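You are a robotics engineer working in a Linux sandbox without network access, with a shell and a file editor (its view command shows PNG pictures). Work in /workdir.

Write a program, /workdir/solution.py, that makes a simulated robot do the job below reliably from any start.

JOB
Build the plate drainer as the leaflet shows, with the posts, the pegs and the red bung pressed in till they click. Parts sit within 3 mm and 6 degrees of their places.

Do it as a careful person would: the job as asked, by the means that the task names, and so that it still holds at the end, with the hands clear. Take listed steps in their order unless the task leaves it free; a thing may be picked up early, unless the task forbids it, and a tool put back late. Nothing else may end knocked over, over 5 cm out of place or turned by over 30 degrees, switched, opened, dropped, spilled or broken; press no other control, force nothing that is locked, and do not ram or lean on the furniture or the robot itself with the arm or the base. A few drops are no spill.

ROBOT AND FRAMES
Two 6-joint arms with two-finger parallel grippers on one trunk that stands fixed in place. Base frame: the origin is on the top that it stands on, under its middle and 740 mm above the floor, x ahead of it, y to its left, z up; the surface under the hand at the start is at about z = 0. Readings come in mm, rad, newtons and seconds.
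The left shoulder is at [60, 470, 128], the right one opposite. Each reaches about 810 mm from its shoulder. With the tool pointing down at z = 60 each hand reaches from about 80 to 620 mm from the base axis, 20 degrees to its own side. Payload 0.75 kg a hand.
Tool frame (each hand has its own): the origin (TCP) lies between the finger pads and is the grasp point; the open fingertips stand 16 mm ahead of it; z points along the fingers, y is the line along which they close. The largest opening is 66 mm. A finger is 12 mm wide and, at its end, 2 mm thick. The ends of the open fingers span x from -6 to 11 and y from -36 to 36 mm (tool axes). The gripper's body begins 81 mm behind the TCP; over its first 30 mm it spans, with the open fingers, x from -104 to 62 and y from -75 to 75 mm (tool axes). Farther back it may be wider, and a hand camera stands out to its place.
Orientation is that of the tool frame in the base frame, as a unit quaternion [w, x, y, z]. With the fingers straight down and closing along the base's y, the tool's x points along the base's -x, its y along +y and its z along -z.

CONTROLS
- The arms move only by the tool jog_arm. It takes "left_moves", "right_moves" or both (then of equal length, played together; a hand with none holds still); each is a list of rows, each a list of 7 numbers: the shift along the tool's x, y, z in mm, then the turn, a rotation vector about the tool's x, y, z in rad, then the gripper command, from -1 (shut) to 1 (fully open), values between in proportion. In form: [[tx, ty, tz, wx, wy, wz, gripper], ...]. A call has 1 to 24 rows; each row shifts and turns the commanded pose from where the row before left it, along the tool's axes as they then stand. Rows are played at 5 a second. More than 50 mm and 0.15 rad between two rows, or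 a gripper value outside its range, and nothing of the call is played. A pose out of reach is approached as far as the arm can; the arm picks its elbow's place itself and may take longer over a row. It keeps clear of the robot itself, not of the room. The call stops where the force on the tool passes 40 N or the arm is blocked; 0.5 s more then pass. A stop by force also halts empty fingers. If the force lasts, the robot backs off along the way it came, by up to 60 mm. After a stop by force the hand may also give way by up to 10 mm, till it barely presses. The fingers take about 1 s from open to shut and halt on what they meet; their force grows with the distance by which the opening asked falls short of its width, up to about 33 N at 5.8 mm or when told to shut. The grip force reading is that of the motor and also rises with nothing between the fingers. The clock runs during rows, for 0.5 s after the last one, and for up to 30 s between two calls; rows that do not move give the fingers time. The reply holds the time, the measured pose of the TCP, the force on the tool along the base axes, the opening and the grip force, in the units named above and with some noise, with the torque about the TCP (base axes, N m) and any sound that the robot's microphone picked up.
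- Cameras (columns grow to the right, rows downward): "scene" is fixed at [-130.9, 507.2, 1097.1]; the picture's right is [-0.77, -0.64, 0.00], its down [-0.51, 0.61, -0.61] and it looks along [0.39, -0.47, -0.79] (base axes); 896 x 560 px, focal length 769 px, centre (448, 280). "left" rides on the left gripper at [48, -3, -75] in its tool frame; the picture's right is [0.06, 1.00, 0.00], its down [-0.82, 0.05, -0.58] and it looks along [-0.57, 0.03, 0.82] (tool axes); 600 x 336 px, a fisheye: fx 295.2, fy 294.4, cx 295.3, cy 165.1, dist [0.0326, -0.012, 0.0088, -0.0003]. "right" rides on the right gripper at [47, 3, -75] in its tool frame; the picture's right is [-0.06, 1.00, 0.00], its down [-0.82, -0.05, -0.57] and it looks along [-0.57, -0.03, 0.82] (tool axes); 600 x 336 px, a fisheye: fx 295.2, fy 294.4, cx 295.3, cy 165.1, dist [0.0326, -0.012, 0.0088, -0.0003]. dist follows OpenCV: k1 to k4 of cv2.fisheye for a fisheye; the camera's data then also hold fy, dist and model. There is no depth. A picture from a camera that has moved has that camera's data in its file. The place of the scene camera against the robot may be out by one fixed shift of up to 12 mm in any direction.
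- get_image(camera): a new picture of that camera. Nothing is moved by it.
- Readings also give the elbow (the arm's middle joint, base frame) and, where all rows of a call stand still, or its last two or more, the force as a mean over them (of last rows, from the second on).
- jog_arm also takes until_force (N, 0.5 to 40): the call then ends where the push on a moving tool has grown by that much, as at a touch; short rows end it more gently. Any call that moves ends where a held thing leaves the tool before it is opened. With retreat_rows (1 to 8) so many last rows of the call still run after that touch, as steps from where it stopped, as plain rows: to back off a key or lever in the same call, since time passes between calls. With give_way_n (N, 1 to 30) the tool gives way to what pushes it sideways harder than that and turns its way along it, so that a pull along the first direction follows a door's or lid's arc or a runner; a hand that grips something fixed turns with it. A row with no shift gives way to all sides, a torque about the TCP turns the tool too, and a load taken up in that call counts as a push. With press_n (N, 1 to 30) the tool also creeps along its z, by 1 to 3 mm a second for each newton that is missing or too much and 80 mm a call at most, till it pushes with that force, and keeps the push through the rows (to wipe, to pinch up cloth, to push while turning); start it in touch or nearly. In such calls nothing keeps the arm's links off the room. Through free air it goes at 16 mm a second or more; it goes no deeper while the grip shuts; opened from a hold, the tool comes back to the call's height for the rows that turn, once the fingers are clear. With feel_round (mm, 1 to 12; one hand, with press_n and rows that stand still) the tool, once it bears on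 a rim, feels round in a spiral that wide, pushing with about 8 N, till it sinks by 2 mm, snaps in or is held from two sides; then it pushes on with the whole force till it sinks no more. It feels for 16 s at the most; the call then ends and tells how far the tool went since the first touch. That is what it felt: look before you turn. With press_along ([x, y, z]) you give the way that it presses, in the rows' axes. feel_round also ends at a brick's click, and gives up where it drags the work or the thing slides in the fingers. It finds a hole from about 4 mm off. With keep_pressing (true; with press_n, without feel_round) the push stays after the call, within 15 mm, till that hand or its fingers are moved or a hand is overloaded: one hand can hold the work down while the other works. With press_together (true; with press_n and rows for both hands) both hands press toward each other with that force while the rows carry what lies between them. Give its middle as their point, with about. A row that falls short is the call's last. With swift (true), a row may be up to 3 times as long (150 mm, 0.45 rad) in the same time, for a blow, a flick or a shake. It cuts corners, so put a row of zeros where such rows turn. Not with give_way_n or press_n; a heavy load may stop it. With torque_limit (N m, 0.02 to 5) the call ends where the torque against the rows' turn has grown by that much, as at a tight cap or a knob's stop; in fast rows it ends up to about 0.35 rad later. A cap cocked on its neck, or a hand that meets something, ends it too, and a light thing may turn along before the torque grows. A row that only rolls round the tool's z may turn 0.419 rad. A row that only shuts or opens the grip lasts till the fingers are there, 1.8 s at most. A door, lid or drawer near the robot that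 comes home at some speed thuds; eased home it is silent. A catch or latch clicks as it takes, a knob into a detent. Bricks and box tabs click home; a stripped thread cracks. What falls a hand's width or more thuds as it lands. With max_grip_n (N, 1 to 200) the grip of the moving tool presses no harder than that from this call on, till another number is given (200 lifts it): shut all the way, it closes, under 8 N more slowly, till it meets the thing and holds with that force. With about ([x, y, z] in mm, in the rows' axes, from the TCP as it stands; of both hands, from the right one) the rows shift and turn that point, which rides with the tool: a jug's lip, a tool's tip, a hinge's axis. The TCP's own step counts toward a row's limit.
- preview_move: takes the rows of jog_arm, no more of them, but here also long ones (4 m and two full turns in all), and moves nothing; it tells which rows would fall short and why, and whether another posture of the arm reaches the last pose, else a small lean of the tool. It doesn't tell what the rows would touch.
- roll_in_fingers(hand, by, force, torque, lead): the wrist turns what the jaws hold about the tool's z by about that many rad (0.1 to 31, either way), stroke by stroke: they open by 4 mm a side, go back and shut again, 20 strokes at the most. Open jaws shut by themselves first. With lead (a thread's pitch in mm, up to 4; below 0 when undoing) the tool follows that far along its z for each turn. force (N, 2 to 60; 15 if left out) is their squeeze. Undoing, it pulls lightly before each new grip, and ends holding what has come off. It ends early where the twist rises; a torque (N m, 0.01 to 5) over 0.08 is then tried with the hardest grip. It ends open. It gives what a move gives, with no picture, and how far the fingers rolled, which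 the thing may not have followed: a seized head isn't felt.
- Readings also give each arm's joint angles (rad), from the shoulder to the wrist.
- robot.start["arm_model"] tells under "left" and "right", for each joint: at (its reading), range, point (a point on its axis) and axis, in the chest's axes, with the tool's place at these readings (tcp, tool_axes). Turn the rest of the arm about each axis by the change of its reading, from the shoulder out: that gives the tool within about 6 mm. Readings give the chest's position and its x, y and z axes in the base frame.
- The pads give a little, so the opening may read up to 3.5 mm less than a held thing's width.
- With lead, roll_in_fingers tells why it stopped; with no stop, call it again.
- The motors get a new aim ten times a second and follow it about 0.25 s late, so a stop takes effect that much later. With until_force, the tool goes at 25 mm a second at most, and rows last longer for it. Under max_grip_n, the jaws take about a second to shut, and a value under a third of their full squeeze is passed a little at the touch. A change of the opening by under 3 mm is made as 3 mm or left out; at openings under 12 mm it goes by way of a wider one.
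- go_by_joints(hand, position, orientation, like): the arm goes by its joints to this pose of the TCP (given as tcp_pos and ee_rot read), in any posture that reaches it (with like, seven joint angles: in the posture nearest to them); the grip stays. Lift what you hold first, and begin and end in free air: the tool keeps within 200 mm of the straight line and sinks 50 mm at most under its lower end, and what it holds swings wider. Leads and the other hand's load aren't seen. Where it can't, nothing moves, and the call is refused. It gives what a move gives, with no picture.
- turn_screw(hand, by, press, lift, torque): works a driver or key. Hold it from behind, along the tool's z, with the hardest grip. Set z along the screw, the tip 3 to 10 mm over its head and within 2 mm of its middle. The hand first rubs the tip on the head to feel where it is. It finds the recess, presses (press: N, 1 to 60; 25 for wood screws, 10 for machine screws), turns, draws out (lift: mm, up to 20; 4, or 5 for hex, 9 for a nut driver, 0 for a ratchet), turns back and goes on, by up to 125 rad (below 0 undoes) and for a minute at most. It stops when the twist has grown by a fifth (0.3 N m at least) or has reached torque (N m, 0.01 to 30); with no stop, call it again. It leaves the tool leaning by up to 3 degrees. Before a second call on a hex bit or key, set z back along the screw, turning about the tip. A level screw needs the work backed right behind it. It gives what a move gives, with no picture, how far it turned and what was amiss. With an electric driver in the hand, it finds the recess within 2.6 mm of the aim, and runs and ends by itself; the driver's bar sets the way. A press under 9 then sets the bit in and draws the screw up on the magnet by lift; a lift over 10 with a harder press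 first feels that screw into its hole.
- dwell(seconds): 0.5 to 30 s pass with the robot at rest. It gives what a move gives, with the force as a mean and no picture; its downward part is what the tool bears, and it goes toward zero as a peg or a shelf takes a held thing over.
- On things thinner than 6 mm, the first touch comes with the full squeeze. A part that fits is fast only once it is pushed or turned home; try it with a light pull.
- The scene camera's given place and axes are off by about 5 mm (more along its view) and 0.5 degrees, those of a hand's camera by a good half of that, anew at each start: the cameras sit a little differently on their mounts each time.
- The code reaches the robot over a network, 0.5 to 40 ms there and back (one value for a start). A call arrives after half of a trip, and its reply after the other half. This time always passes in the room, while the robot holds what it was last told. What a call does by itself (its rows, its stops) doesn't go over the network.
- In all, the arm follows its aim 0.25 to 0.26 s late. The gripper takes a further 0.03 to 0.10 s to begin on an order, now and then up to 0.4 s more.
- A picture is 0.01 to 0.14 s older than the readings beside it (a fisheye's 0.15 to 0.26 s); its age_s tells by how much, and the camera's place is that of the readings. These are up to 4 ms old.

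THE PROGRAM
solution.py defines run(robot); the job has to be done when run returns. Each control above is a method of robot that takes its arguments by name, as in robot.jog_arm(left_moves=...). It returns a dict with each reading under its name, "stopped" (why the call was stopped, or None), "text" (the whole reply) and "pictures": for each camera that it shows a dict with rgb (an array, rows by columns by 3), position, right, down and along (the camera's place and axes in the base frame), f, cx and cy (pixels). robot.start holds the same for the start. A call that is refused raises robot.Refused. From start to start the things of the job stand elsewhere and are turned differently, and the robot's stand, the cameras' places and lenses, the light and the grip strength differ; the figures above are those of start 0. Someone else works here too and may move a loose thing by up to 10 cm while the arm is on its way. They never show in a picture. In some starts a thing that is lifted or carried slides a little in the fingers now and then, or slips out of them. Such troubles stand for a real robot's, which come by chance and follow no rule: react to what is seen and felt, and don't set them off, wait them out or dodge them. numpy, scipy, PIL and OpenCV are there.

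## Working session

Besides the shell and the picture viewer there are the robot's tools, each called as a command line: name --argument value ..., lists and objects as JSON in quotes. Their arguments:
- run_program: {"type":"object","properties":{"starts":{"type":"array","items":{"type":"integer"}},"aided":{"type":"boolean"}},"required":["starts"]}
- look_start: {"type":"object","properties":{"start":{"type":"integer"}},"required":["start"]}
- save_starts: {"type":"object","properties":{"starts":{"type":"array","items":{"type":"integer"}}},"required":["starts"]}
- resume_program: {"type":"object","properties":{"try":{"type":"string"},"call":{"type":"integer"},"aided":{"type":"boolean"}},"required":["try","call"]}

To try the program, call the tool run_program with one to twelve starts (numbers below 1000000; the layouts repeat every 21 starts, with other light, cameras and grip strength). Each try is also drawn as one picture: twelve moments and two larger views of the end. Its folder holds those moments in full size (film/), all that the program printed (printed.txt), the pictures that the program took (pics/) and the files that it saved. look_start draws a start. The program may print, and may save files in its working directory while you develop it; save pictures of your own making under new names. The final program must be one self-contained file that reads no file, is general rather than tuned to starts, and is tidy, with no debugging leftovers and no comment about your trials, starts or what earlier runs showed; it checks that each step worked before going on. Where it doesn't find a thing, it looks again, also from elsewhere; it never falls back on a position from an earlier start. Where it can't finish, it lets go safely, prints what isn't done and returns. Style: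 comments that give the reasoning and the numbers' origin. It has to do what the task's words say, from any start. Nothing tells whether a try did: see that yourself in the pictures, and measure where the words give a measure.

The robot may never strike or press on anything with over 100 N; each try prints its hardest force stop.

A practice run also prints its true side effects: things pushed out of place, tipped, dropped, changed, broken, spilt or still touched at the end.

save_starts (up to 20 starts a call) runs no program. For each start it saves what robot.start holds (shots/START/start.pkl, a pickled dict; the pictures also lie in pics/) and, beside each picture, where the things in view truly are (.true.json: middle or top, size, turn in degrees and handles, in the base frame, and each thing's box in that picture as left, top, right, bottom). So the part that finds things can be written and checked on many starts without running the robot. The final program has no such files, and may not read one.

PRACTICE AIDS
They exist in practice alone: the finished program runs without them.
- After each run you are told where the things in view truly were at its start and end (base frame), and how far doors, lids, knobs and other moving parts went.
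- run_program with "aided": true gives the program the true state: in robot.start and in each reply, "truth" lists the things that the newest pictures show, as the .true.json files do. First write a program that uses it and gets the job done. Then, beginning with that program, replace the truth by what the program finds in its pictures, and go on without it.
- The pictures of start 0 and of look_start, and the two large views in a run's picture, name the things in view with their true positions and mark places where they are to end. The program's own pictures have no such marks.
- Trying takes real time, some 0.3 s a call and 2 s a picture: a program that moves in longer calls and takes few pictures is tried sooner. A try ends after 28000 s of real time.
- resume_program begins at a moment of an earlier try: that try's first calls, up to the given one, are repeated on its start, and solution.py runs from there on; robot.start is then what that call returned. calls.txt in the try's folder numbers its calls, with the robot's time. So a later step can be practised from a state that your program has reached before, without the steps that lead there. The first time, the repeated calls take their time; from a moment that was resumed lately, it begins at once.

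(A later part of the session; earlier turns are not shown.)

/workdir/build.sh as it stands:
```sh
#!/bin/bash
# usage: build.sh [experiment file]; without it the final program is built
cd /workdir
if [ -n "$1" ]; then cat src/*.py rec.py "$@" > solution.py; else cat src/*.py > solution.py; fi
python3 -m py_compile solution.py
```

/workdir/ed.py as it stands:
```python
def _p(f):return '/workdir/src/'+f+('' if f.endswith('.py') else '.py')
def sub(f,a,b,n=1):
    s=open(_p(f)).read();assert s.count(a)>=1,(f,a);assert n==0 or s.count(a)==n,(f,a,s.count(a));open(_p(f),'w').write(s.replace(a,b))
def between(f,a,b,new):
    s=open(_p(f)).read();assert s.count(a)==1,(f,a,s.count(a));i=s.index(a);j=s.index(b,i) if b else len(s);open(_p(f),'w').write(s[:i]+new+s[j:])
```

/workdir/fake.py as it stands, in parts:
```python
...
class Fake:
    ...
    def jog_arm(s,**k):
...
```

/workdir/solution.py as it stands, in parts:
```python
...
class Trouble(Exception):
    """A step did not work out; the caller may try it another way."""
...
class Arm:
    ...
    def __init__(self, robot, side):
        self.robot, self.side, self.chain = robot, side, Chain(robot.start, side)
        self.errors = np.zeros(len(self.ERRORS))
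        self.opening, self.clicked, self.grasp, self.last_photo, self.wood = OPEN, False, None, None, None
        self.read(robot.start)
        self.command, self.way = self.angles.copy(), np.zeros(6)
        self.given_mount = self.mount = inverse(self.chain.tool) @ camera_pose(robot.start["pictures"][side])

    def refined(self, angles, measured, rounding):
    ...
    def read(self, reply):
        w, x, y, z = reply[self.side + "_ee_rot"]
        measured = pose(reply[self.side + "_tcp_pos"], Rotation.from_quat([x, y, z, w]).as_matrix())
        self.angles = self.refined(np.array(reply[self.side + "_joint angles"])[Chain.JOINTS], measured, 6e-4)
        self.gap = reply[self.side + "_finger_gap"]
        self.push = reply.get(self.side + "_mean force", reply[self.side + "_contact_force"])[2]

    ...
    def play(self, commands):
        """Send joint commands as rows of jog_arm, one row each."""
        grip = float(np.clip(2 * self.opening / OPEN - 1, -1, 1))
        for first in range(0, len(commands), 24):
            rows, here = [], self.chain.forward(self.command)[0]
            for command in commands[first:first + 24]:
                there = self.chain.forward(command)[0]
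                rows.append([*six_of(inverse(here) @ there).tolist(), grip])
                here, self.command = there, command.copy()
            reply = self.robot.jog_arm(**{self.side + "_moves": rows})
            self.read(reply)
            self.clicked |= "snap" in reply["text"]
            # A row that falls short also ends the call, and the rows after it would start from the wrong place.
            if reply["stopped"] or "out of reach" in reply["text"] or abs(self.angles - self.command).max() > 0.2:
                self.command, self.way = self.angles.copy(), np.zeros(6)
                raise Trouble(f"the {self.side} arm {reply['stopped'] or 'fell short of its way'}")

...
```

```bash
cd /workdir && cat src/85_passing.py src/90_job.py; cat rec.py none.py
```

```text
# ---------------------------------------------------------------------------------------------
# Fetching: getting a part into a hand that can fit it, if need be by way of the other hand.
# ---------------------------------------------------------------------------------------------

class Fetcher(Handler):
    def fetch(self, parts, seat):
        """Get the handiest of some like parts into a hold that is good for a seat. Returns it and its turn."""
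        fittings = {arm: self.holds(arm, parts[0], seat.place, seat.depth + self.CLEAR, seat.kind.grasps)
                    for arm in self.arms}
        for _ in range(6):
            part = next((part for part in parts if part.holder in self.arms), None)
            if part is None:
                for lost in (part for part in parts if part.lost):
                    self.hunt(lost)
                choice = self.choose(parts, fittings)
                self.pick(*choice) if choice else self.shove(parts[0])
                continue
            turn = self.way_in(part, seat) if part.holder.grasp in fittings[part.holder] else None
            if turn is not None:
                return part, turn
            fittings[part.holder].pop(part.holder.grasp, None)
            self.pass_on(part, fittings)
        raise Trouble(f"the {seat.kind.name} can't be brought to its seat")

    def choose(self, parts, fittings):
        """Which arm is to take which part, and how: straight to its seat if that can be done. None if no arm can."""
        def options(grasps_of):
            found = [(cost + fittings[arm].get(grasp, (0,))[0], arm, part, grasp, turn) for arm in self.arms for part in parts
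                     for grasp, (cost, turn) in self.holds(arm, part, part.place, self.rise(part), grasps_of(arm, part)).items()]
            return [option[1:] for option in sorted(found, key=lambda option: option[0])]

        for option in options(lambda arm, _: fittings[arm]):
            return option
        kind, tried = parts[0].kind, []
        for grasps_of in (lambda *_: kind.grasps + kind.offers), (lambda _, part: self.rescues(part)):
            for arm, part, grasp, turn in options(grasps_of)[:16]:
                tried.append((arm, part, grasp, turn))
                if self.passage(arm, part, grasp, inverse(grasp.tool), fittings):
                    return tried[-1]
        return tried[0] if tried else None

    @staticmethod
    def rescues(part):
        """Holds on a part that lies any way up: from above, and as deep as the table allows."""
        grasps = []
        for (point, way, width), turn in product(part.kind.pinches, part.kind.turns[:1 + (len(part.kind.turns) == 2)]):
            place = part.place @ turn
            point, way = moved(place, point), place[:3, :3] @ way
            for across, pitch in product((way, -way), (0, 20, -20, 34, -34, 48, -48)) if abs(way[2]) < 0.6 else ():
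                ahead = unit(np.cross(across, Z))
                frame = inverse(part.place) @ pose(point, np.c_[ahead, across, np.cross(ahead, across)])
                dip = 4.75 * abs(np.sin(pitch * DEG)) + (width + 12) / 2 * abs(way[2])
                depth = min(8, (point[2] - dip) / np.cos(pitch * DEG) - 0.5)
                grasp = Grasp((0, 0, 0), depth, width, pitch=pitch, cost=2 * abs(way[2]) - depth / 4, frame=frame)
                # The nearer the hand comes to a part's top, the less it has to turn to stand it up.
                grasp.cost += 3 * part.kind.stands * (np.pi - tilt(grasp.tool))
                coming = np.vstack([moved_balls(grasp.tool @ shift(z=-back), load(grasp.opening)) for back in (0, 15, 30)])
                if depth > 0.8 and part.kind.shape.gap(coming, 2) > 1.5:
                    grasps.append(grasp)
        return grasps

    @staticmethod
    def pushed(part, point, stroke):
        """Where a part comes to lie that a finger takes along at one point: the farther that point
        is from its middle, measured by the part's own spread, the more it turns."""
        shape, place, step = part.kind.shape, part.place, stroke / 8
        spread_squared = moved(place, shape.balls[:, :3])[:, :2].var(0).sum()
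        for at in point + np.outer(range(8), step):
            lever = (at - moved(place, shape.middle)) * (1, 1, 0)
            place = shift(*at + step) @ spin(Z, cross(lever, step)[2] / (lever @ lever + spread_squared)) @ shift(*-at) @ place
        return place

    def shoves(self, part):
        """(arm, poise, stroke, place): ways to push a loose part with the shut fingers, the one that
        leaves it with most room and nearest to hand first."""
        shape, shut, back, found = part.kind.shape, load(0), inverse(part.place), []
        spaces = {arm: self.space(arm, part, other_angles=self.parking(self.other(arm))) for arm in self.arms}

        def room(place):
            return spaces[self.right].gap(moved_balls(place, shape.balls), 80)

        points = moved(part.place, shape.balls[:, :3])
        for point, angle in product(np.random.default_rng(0).choice(points[points[:, 2] > 4], 30), np.arange(12) * 30 * DEG):
            way, low = rotation(Z * angle) @ X, point - min(10, point[2] - 3) * Z
            # Fingers that lean over the part, to draw it in from far off, have to start farther behind it.
            poises = [Grasp(low - behind * way, 0, 0, yaw, pitch, spare=0, frame=back)
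                      for pitch, behind in ((0, 16), (22, 20), (36, 32)) for yaw in range(0, 360, 30)]
            poises = [poise for poise in poises if shape.gap(moved_balls(poise.tool, shut), 4) >= 4]
            for length in (25, 50) if poises else ():
                halfway, place = (self.pushed(part, point, share * length * way) for share in (0.5, 1))
                if min(room(halfway), room(place)) > min(room(part.place), 3) - 1:
                    far = min(abs(np.linalg.norm(moved(place, shape.middle) - arm.chain.points[0]) - HANDY) for arm in self.arms)
                    found.append((far / 2 - room(place), poises, (length + 10) * way, place))
        for (_, poises, stroke, place), arm in product(sorted(found, key=lambda push: push[0]), self.arms):
            for poise in poises:
                tool = part.place @ poise.tool
                if all(spaces[arm].stretch(first, last, shut) for first, last in (
                        (tool, tool @ shift(z=-STANDOFF)), (tool, shift(*stroke) @ tool),
                        (shift(*stroke) @ tool, shift(*stroke) @ tool @ shift(z=-STANDOFF)))):
                    yield arm, poise, stroke, place
                    break

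    def shove(self, part):
        """Push a part that no grasp can get at to where one can, or else more into the open."""
        options, grasps = [], part.kind.grasps + part.kind.offers + self.rescues(part)
        for option in islice(self.shoves(part), 0 if part.holder else 60):
            options.append(option)
            if any(self.holds(arm, part, option[3], self.CLEAR + 10, grasps) for arm in self.arms):
                options = [option]
                break
        if not options:
            raise Trouble(f"the {part.kind.name} is out of reach")
        arm, arm.grasp, stroke, place = options[0]
        self.park(self.other(arm))
        self.reach_for(arm, part, arm.grasp, IDENTITY)
        part.seat, part.lost = place, True
        arm.go(shift(*stroke) @ arm.place, speed=30)
        arm.go(shift(*-8 * unit(stroke)) @ arm.place, speed=30)
        self.withdraw(arm)

    def passage(self, *hold):
        """A way to get a part from one hold into a fitting one, as a function that does it; or None."""
        return self.relay(*hold) or self.meeting(*hold)

    def pass_on(self, part, fittings):
        """Where there is no passage, the part is laid down in the open, to be taken anew."""
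        giver = part.holder
        self.park(self.other(giver))
        passage = self.passage(giver, part, giver.grasp, part.seat, fittings)
        passage() if passage else self.lay_down(part)

    @staticmethod
    def handy_spots(*arms):
        """(cost, x, y) all over the table."""
        return sorted((sum((np.hypot(*(arm.chain.points[0, :2] - (x, y))) - HANDY) ** 2 for arm in arms), x, y)
                      for x, y in product(range(150, 520, 30), range(-420, 330, 30)))

    def lay_down(self, part):
        """Leave the held part in the open: as upright as the arm can if it stands, else as flat."""
        arm, shape, attitudes = part.holder, part.kind.shape, []
        self.park(self.other(arm))
        space, in_hand = self.space(arm), load(arm.grasp.opening, part)
        for yaw, pitch, roll in product(range(-120, 121, 30), range(-30, 61, 15), (0, -30, 30)):
            tool = pose(axes=pointing(yaw, pitch, roll))
            balls, middle = moved_balls(tool, in_hand), moved(tool @ part.seat, shape.middle)
            tool = shift(-middle[0], -middle[1], 1 - (balls[:, 2] - balls[:, 3]).min()) @ tool
            height = moved(tool @ part.seat, shape.middle)[2]
            attitudes.append((height / 50 + part.kind.stands * tilt(tool @ part.seat) + abs(roll) / 200, tool))
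        spots = sorted(self.handy_spots(arm)[:150], key=lambda spot: -space.gap(np.array([[*spot[1:], 20, 0]]), shape.radius + 40))
        for (_, tool), (_, x, y) in product(sorted(attitudes, key=lambda attitude: attitude[0]), spots[:12]):
            tool = shift(x, y) @ tool
            if (space.gap(moved_balls(tool, in_hand), FAR) >= FAR and space.stretch(tool, shift(z=30) @ tool, in_hand)
                    and space.stretch(tool, tool @ shift(z=-STANDOFF), load(arm.grasp.opening))):
                return self.set_down(part, tool @ part.seat)
        raise Trouble(f"there is no room to lay the {part.kind.name} down")

    def relay(self, giver, part, grasp, seat, fittings):
        """A passage by a free place on the table, where the giver can stand the part and a fitting hold take it."""
        kind, space = part.kind, self.space(giver, part, other_angles=self.parking(self.other(giver)))
        yaws = np.arange(0, 2 * np.pi / len(kind.turns), 30 * DEG)
        places = [(far, taker, on_table(x, y, yaw)) for taker in self.arms if fittings[taker] and kind.stands
                  for far, x, y in self.handy_spots(giver, taker) for yaw in yaws]
        free = ((taker, place) for _, taker, place in sorted(places, key=lambda place: place[0])
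                if space.gap(moved_balls(place, kind.shape.balls), 26) > 25)
        found = []
        for taker, place in islice(free, 60):
            for cost, turn in space.visits(place, kind, grasp, seat, self.CLEAR + 10, 1):
                easiest = sorted(fittings[taker], key=fittings[taker].get)[:6]
                for other, (more, _) in self.holds(taker, part, place, self.CLEAR + 10, easiest).items():
                    found.append((cost + more + fittings[taker][other][0], place @ turn))
            if len(found) > 12:
                break
        return partial(self.set_down, part, min(found, key=lambda option: option[0])[1]) if found else None

    def hand_over(self, part, posture, grasp, turn):
        self.travel(part.holder, posture)
        self.pick(self.other(part.holder), part, grasp, turn)

    def meeting(self, giver, part, grasp, seat, fittings):
        """A passage through the air: the giver holds the part out, and the other hand takes it."""
        taker, pairs = self.other(giver), []
        held = load(grasp.width)
        leaving = np.vstack([moved_balls(shift(z=-back), load(grasp.opening)) for back in (0, 15, 40)])
        for other, turn in product(fittings[taker], part.kind.turns):
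            tool = seat @ turn @ other.tool         # the taker's, in the giver's frame
            coming = np.vstack([moved_balls(tool @ shift(z=-back), load(other.opening)) for back in (0, 15, 40)])
            room = min(Space.between(held, coming), Space.between(leaving, moved_balls(tool, load(other.width))))
            if room > 9:
                pairs.append((fittings[taker][other][0] + 20 / min(room, 25), other, turn, tool))
        options = []
        for cost, other, turn, tool in sorted(pairs, key=lambda pair: pair[0])[:4]:
            # Both hands come from above, evenly to either side of the plumb line.
            down = unit(Z + tool[:3, 2])
            upright = Rotation.align_vectors([-Z], [down])[0].as_matrix()
            for x, y, yaw in product((260, 340), (-50, 50), np.arange(12) * 30 * DEG):
                mine = on_table(x, y, yaw, 200) @ pose(axes=upright)
                postures = giver.posture(mine), taker.posture(mine @ tool)
                if giver.ease(postures[0]) > 0.05 and taker.ease(postures[1]) > 0.05:
                    options.append((cost + sum(map(strain, postures)), mine, other, turn, tool))
        space = self.space(giver, part, other_angles=self.parking(taker))
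        for _, mine, other, turn, tool in sorted(options, key=lambda option: option[0])[:12]:
            going = space.stretch(mine, mine @ shift(z=-STANDOFF), load(grasp.opening))
            if going and space.clearance(going[0], load(grasp.width, part, seat)) > FAR:
                theirs = self.space(taker, part, other_angles=going[0], other_gap=grasp.width)
                if theirs.stretch(mine @ tool, mine @ tool @ shift(z=-STANDOFF), load(other.opening)):
                    return partial(self.hand_over, part, going[0], other, turn)
        return None


# ---------------------------------------------------------------------------------------------
# The job.
# ---------------------------------------------------------------------------------------------

class Builder(Fetcher):
    def __init__(self, robot):
        super().__init__(robot)
        self.fitted = []

    def seats(self, base):
        """The leaflet's steps, in order."""
        yield Seat(BUNG, base, shift(*DRAIN, 9), 7)
        for x in HOOP_XS:
            yield Seat(HOOP, base, shift(x, 0, 8), 24)
        for socket in PEG_SOCKETS:
            yield Seat(PEG, base, shift(*socket, 8), 18)
        yield Seat(CADDY, base, shift(*FENCE, 8), 14)
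        yield Seat(DIVIDER, self.all(CADDY)[0], shift(z=4) @ spin(Z, 90 * DEG), 80.7, 77)
        for corner in CORNERS:
            yield Seat(POST, base, shift(*corner, 10), 18)
        for y in (84, -84):
            yield Seat(LONG_RAIL, base, shift(0, y, 98), 22)
        for x in (-134, 134):
            yield Seat(SHORT_RAIL, base, shift(x, 0, 108) @ spin(Z, 90 * DEG), 12)

    def at_hand(self, seat):
        """The parts to choose from for a seat. A holder that is lost and needed is looked for first."""
        parts = [part for part in self.all(seat.kind) if part not in self.fitted]
        # A part that was begun with, and is in a hand or astray, is dealt with before any other.
        parts = [part for part in parts if part.taken] or parts
        for thing in [seat.holder.root] + [part.root for part in parts if part.root is not part]:
            if thing.lost:
                self.hunt(thing)
        return parts

    def secure(self, part, seat, clicked):
        """Make sure that a part is home. A click tells so; else it has to show there, within 2 mm."""
        for presses_left in (2, 1, 0):
            if clicked:
                return
            aside, above, lean = self.inspect(part, seat)
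            if aside > 2.5 or above > seat.depth - 2 or not (part.kind.presses and presses_left):
                break
            clicked = self.press_home(part)
        if max(aside, above) > 2.2 or lean > 5 * DEG:
            raise Trouble(f"the {part.kind.name} does not sit right")

    def recover(self):
        """After any trouble: see what the hands still hold, and draw empty ones back from what they are close to."""
        for arm in self.arms:
            with suppress(Trouble):
                for part in self.contents(arm):
                    self.check_grip(part)
            with suppress(Trouble):
                hand = moved_balls(arm.place, self.load(arm))
                if not self.contents(arm) and arm.grasp and min(self.space(arm).gap(hand, FAR), *hand[:, 2]) < FAR / 2:
                    self.withdraw(arm)

    def install(self, seat):
        self.hold, self.setbacks = None, []
        for tries_left in range(9, -1, -1):
            try:
                part, turn = self.fetch(self.at_hand(seat), seat)
                self.secure(part, seat, self.fit(part, seat, turn))
                part.fast = bool(part.kind.presses)
                return self.fitted.append(part)
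            except Trouble as trouble:
                print(f"Fitting a {seat.kind.name}: {trouble}.")
                self.setbacks.append(self.hold)
                self.recover()
                if not tries_left or isinstance(trouble, Missing):
                    raise

    def build(self):
        for seat in self.seats(self.survey()):
            self.install(seat)

    def finish(self):
        """Let go of whatever is still held, and take both hands away."""
        for arm in self.arms:
            with suppress(Trouble):
                for part in self.contents(arm):
                    self.lay_down(part)
            with suppress(Trouble):
                self.park(arm)

    def left_over(self):
        counts = {kind.name: count - sum(part.kind is kind for part in self.fitted) for kind, count in KIT.items()}
        return ", ".join(f"{name} ({count})" for name, count in counts.items() if count)


def run(robot):
    builder = Builder(robot)
    try:
        builder.build()
    except Trouble as trouble:
        print(f"Not done, since {trouble}. Still to be fitted: {builder.left_over()}.")
    builder.finish()
class Rec:
    """Development wrapper: records every call and reply."""
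    def __init__(s,robot):
        import time
        s._r=robot;s.start=robot.start;s.Refused=robot.Refused;s.log=[('start',{},s._strip(robot.start))];s._t=time.time()
    def _strip(s,o):
        o=dict(o);o['pictures']={c:{k:v for k,v in p.items() if k!='rgb'} for c,p in o.get('pictures',{}).items()};return o
    def __getattr__(s,n):
        def f(**k):
            o=getattr(s._r,n)(**k);s.log.append((n,k,s._strip(o)))
            for c,p in o.get('pictures',{}).items():
                import cv2,os
                os.makedirs('im',exist_ok=True);cv2.imwrite(f'im/{len(s.log)-1:04d}_{c}.png',p['rgb'][...,::-1])
            return o
        return f
    def save(s):
        import pickle,time
        pickle.dump(s.log,open('log.pkl','wb'));print('real',round(time.time()-s._t),end=' ')
import os,time,pickle,traceback
np.set_printoptions(suppress=True,linewidth=200,precision=2)
_LOG=[None]
def note(*a):
    if _LOG[0] is None:_LOG[0]=open('trace.txt','w',buffering=1)
    print(*a,file=_LOG[0])
_accept=Bench.accept
def _accept2(B,t,fits,least):
    es=[six_of(inverse(inverse(f.photo.camera)@t.place)@f.place) for f in fits];r=_accept(B,t,fits,least)
    for f,e in zip(fits,es):
        ph=f.photo;note(f'   [{ph.n}] {ph.arm.side[0]} {t.kind.name} n={f.count} s={f.support:.2f}',e[:3].round(1),(e[3:]/DEG).round(1),'' if r[ph] else 'REJECTED')
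        ph.shown=getattr(ph,'shown',[])+[t];snap(B,ph,ph.shown)
    return r
Bench.accept=_accept2
_photo=Arm.photograph
def _photo2(a):
    p=_photo(a);p.n=len(a.robot.log)-1
    if _B:snap(_B[-1],p,[])
    return p
_B=[];_init=Bench.__init__
def _init2(B,r):_init(B,r);_B.append(B)
Bench.__init__=_init2
Arm.photograph=_photo2
def snap(B,ph,things):
    os.makedirs('ov',exist_ok=True)
    pickle.dump(dict(side=ph.arm.side,cam=ph.camera,clear=cv2.imencode('.png',ph.clear)[1],things=[(t.kind.name,t.place,t in things or t.holder in things and t.holder.kind in PACKED) for t in B.things]),open(f'ov/{ph.n:04d}.pkl','wb'))
_REF=[None]
_play=Arm.play
def _play2(a,commands,**k):
    try:_play(a,commands,**k)
    finally:
        o=a.robot.log[-1][2];said=' | '.join(l for l in o['text'].split('\n') if not l.startswith(('left','right','clock','chest','stops so')))
        if _REF[0] and _REF[0][0] is a:
            e=_REF[0][1]();note(f'    {len(a.robot.log)-1}',e.round(1),'F',np.array(o.get(a.side+'_mean force',o[a.side+'_contact_force'])).round(1),'gap',a.gap,'lag',((a.command-a.angles)*1e3).round().astype(int),said)
        elif said:note(f'    {len(a.robot.log)-1}',a.side,said)
Arm.play=_play2
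def traced(cls,name,ref=None):
    f=getattr(cls,name)
    def g(B,*a,**k):
        def d(x):
            if isinstance(x,(Thing,Seat)):return x.kind.name
            if isinstance(x,Arm):return x.side
            if isinstance(x,Grasp):return 'grasp'+str([(K.grasps+K.offers+K.presses).index(x) for K in KINDS_ if x in K.grasps+K.offers+K.presses])
            return x if isinstance(x,(int,float,str)) else ''
        R=B.right.robot;note('>',name,*map(d,a),f'#{len(R.log)}',f"t={[o['clock'] for _,_,o in R.log[-40:] if 'clock' in o][-1]} cpu={time.process_time():.0f}")
        old=_REF[0]
        if ref:_REF[0]=ref(B,*a)
        try:
            r=f(B,*a,**k)
            if r is not None:note('<',name,r if not isinstance(r,(Thing,Seat)) else r.place[:3,3])
            return r
        except Trouble as e:note('! ',name,e);raise
        finally:_REF[0]=old
    setattr(cls,name,g)
KINDS_=[k for k in list(globals().values()) if isinstance(k,Kind)]
def _lower_ref(B,part,goal,seat,stop):
    return part.holder,lambda:(moved(inverse(goal(seat.depth)@part.seat)@part.place,part.kind.tips[:2])-part.kind.tips[:2]).ravel()
def _press_ref(B,arm,*a):
    r=arm.place;return arm,lambda:pose_error(arm.place,r)*(1,1,1,57,57,57)
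_pr=Handler.press;Handler.press=lambda B,*a:_pr(*a)
traced(Handler,'lower',_lower_ref);traced(Handler,'press',_press_ref)
for n_ in('pick','reach_for','fit','inspect','press_home','shows_in','set_down','watch'):traced(Handler,n_)
for n_ in('hunt','confirm','find','calibrate','rummage'):traced(Surveyor,n_)
for n_ in('install','recover','lay_down'):traced(Builder,n_)
_run=run
def run(robot):
    robot=Rec(robot)
    try:_run(robot)
    except Exception:
        note(traceback.format_exc());print(traceback.format_exc()[-300:])
    finally:robot.save();import resource;print('rss',resource.getrusage(0).ru_maxrss//1000,'cpu',round(time.process_time()))
```

```bash
cd /workdir && cp -r src old/src_027 && cat > e.py <<'EOF'
from ed import *
sub('55_arm', '''            reply = self.robot.jog_arm(**{self.side + "_moves": rows})
            self.read(reply)
''', '''            try:
                reply = self.robot.jog_arm(**{self.side + "_moves": rows})
            except self.robot.Refused:
                self.break_off("refused a move")
            self.read(reply)
''')
sub('55_arm', '''                self.command, self.way = self.angles.copy(), np.zeros(6)
                raise Trouble(f"the {self.side} arm {reply['stopped'] or 'fell short of its way'}")
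''', '''                self.break_off(reply["stopped"] or "fell short of its way")

    def break_off(self, how):
        self.command, self.way = self.angles.copy(), np.zeros(6)
        raise Trouble(f"the {self.side} arm {how}")
''')
EOF
python3 e.py && ./build.sh none.py && grep -n "Refused" fake.py solution.py; timeout 500 python3 fake.py quick 3 2>&1 | tail -5
```

```text
fake.py:6:    class Refused(Exception):pass
solution.py:1172:            except self.robot.Refused:
solution.py:2659:        s._r=robot;s.start=robot.start;s.Refused=robot.Refused;s.log=[('start',{},s._strip(robot.start))];s._t=time.time()
== 3
real 28 rss 111 cpu 29
```

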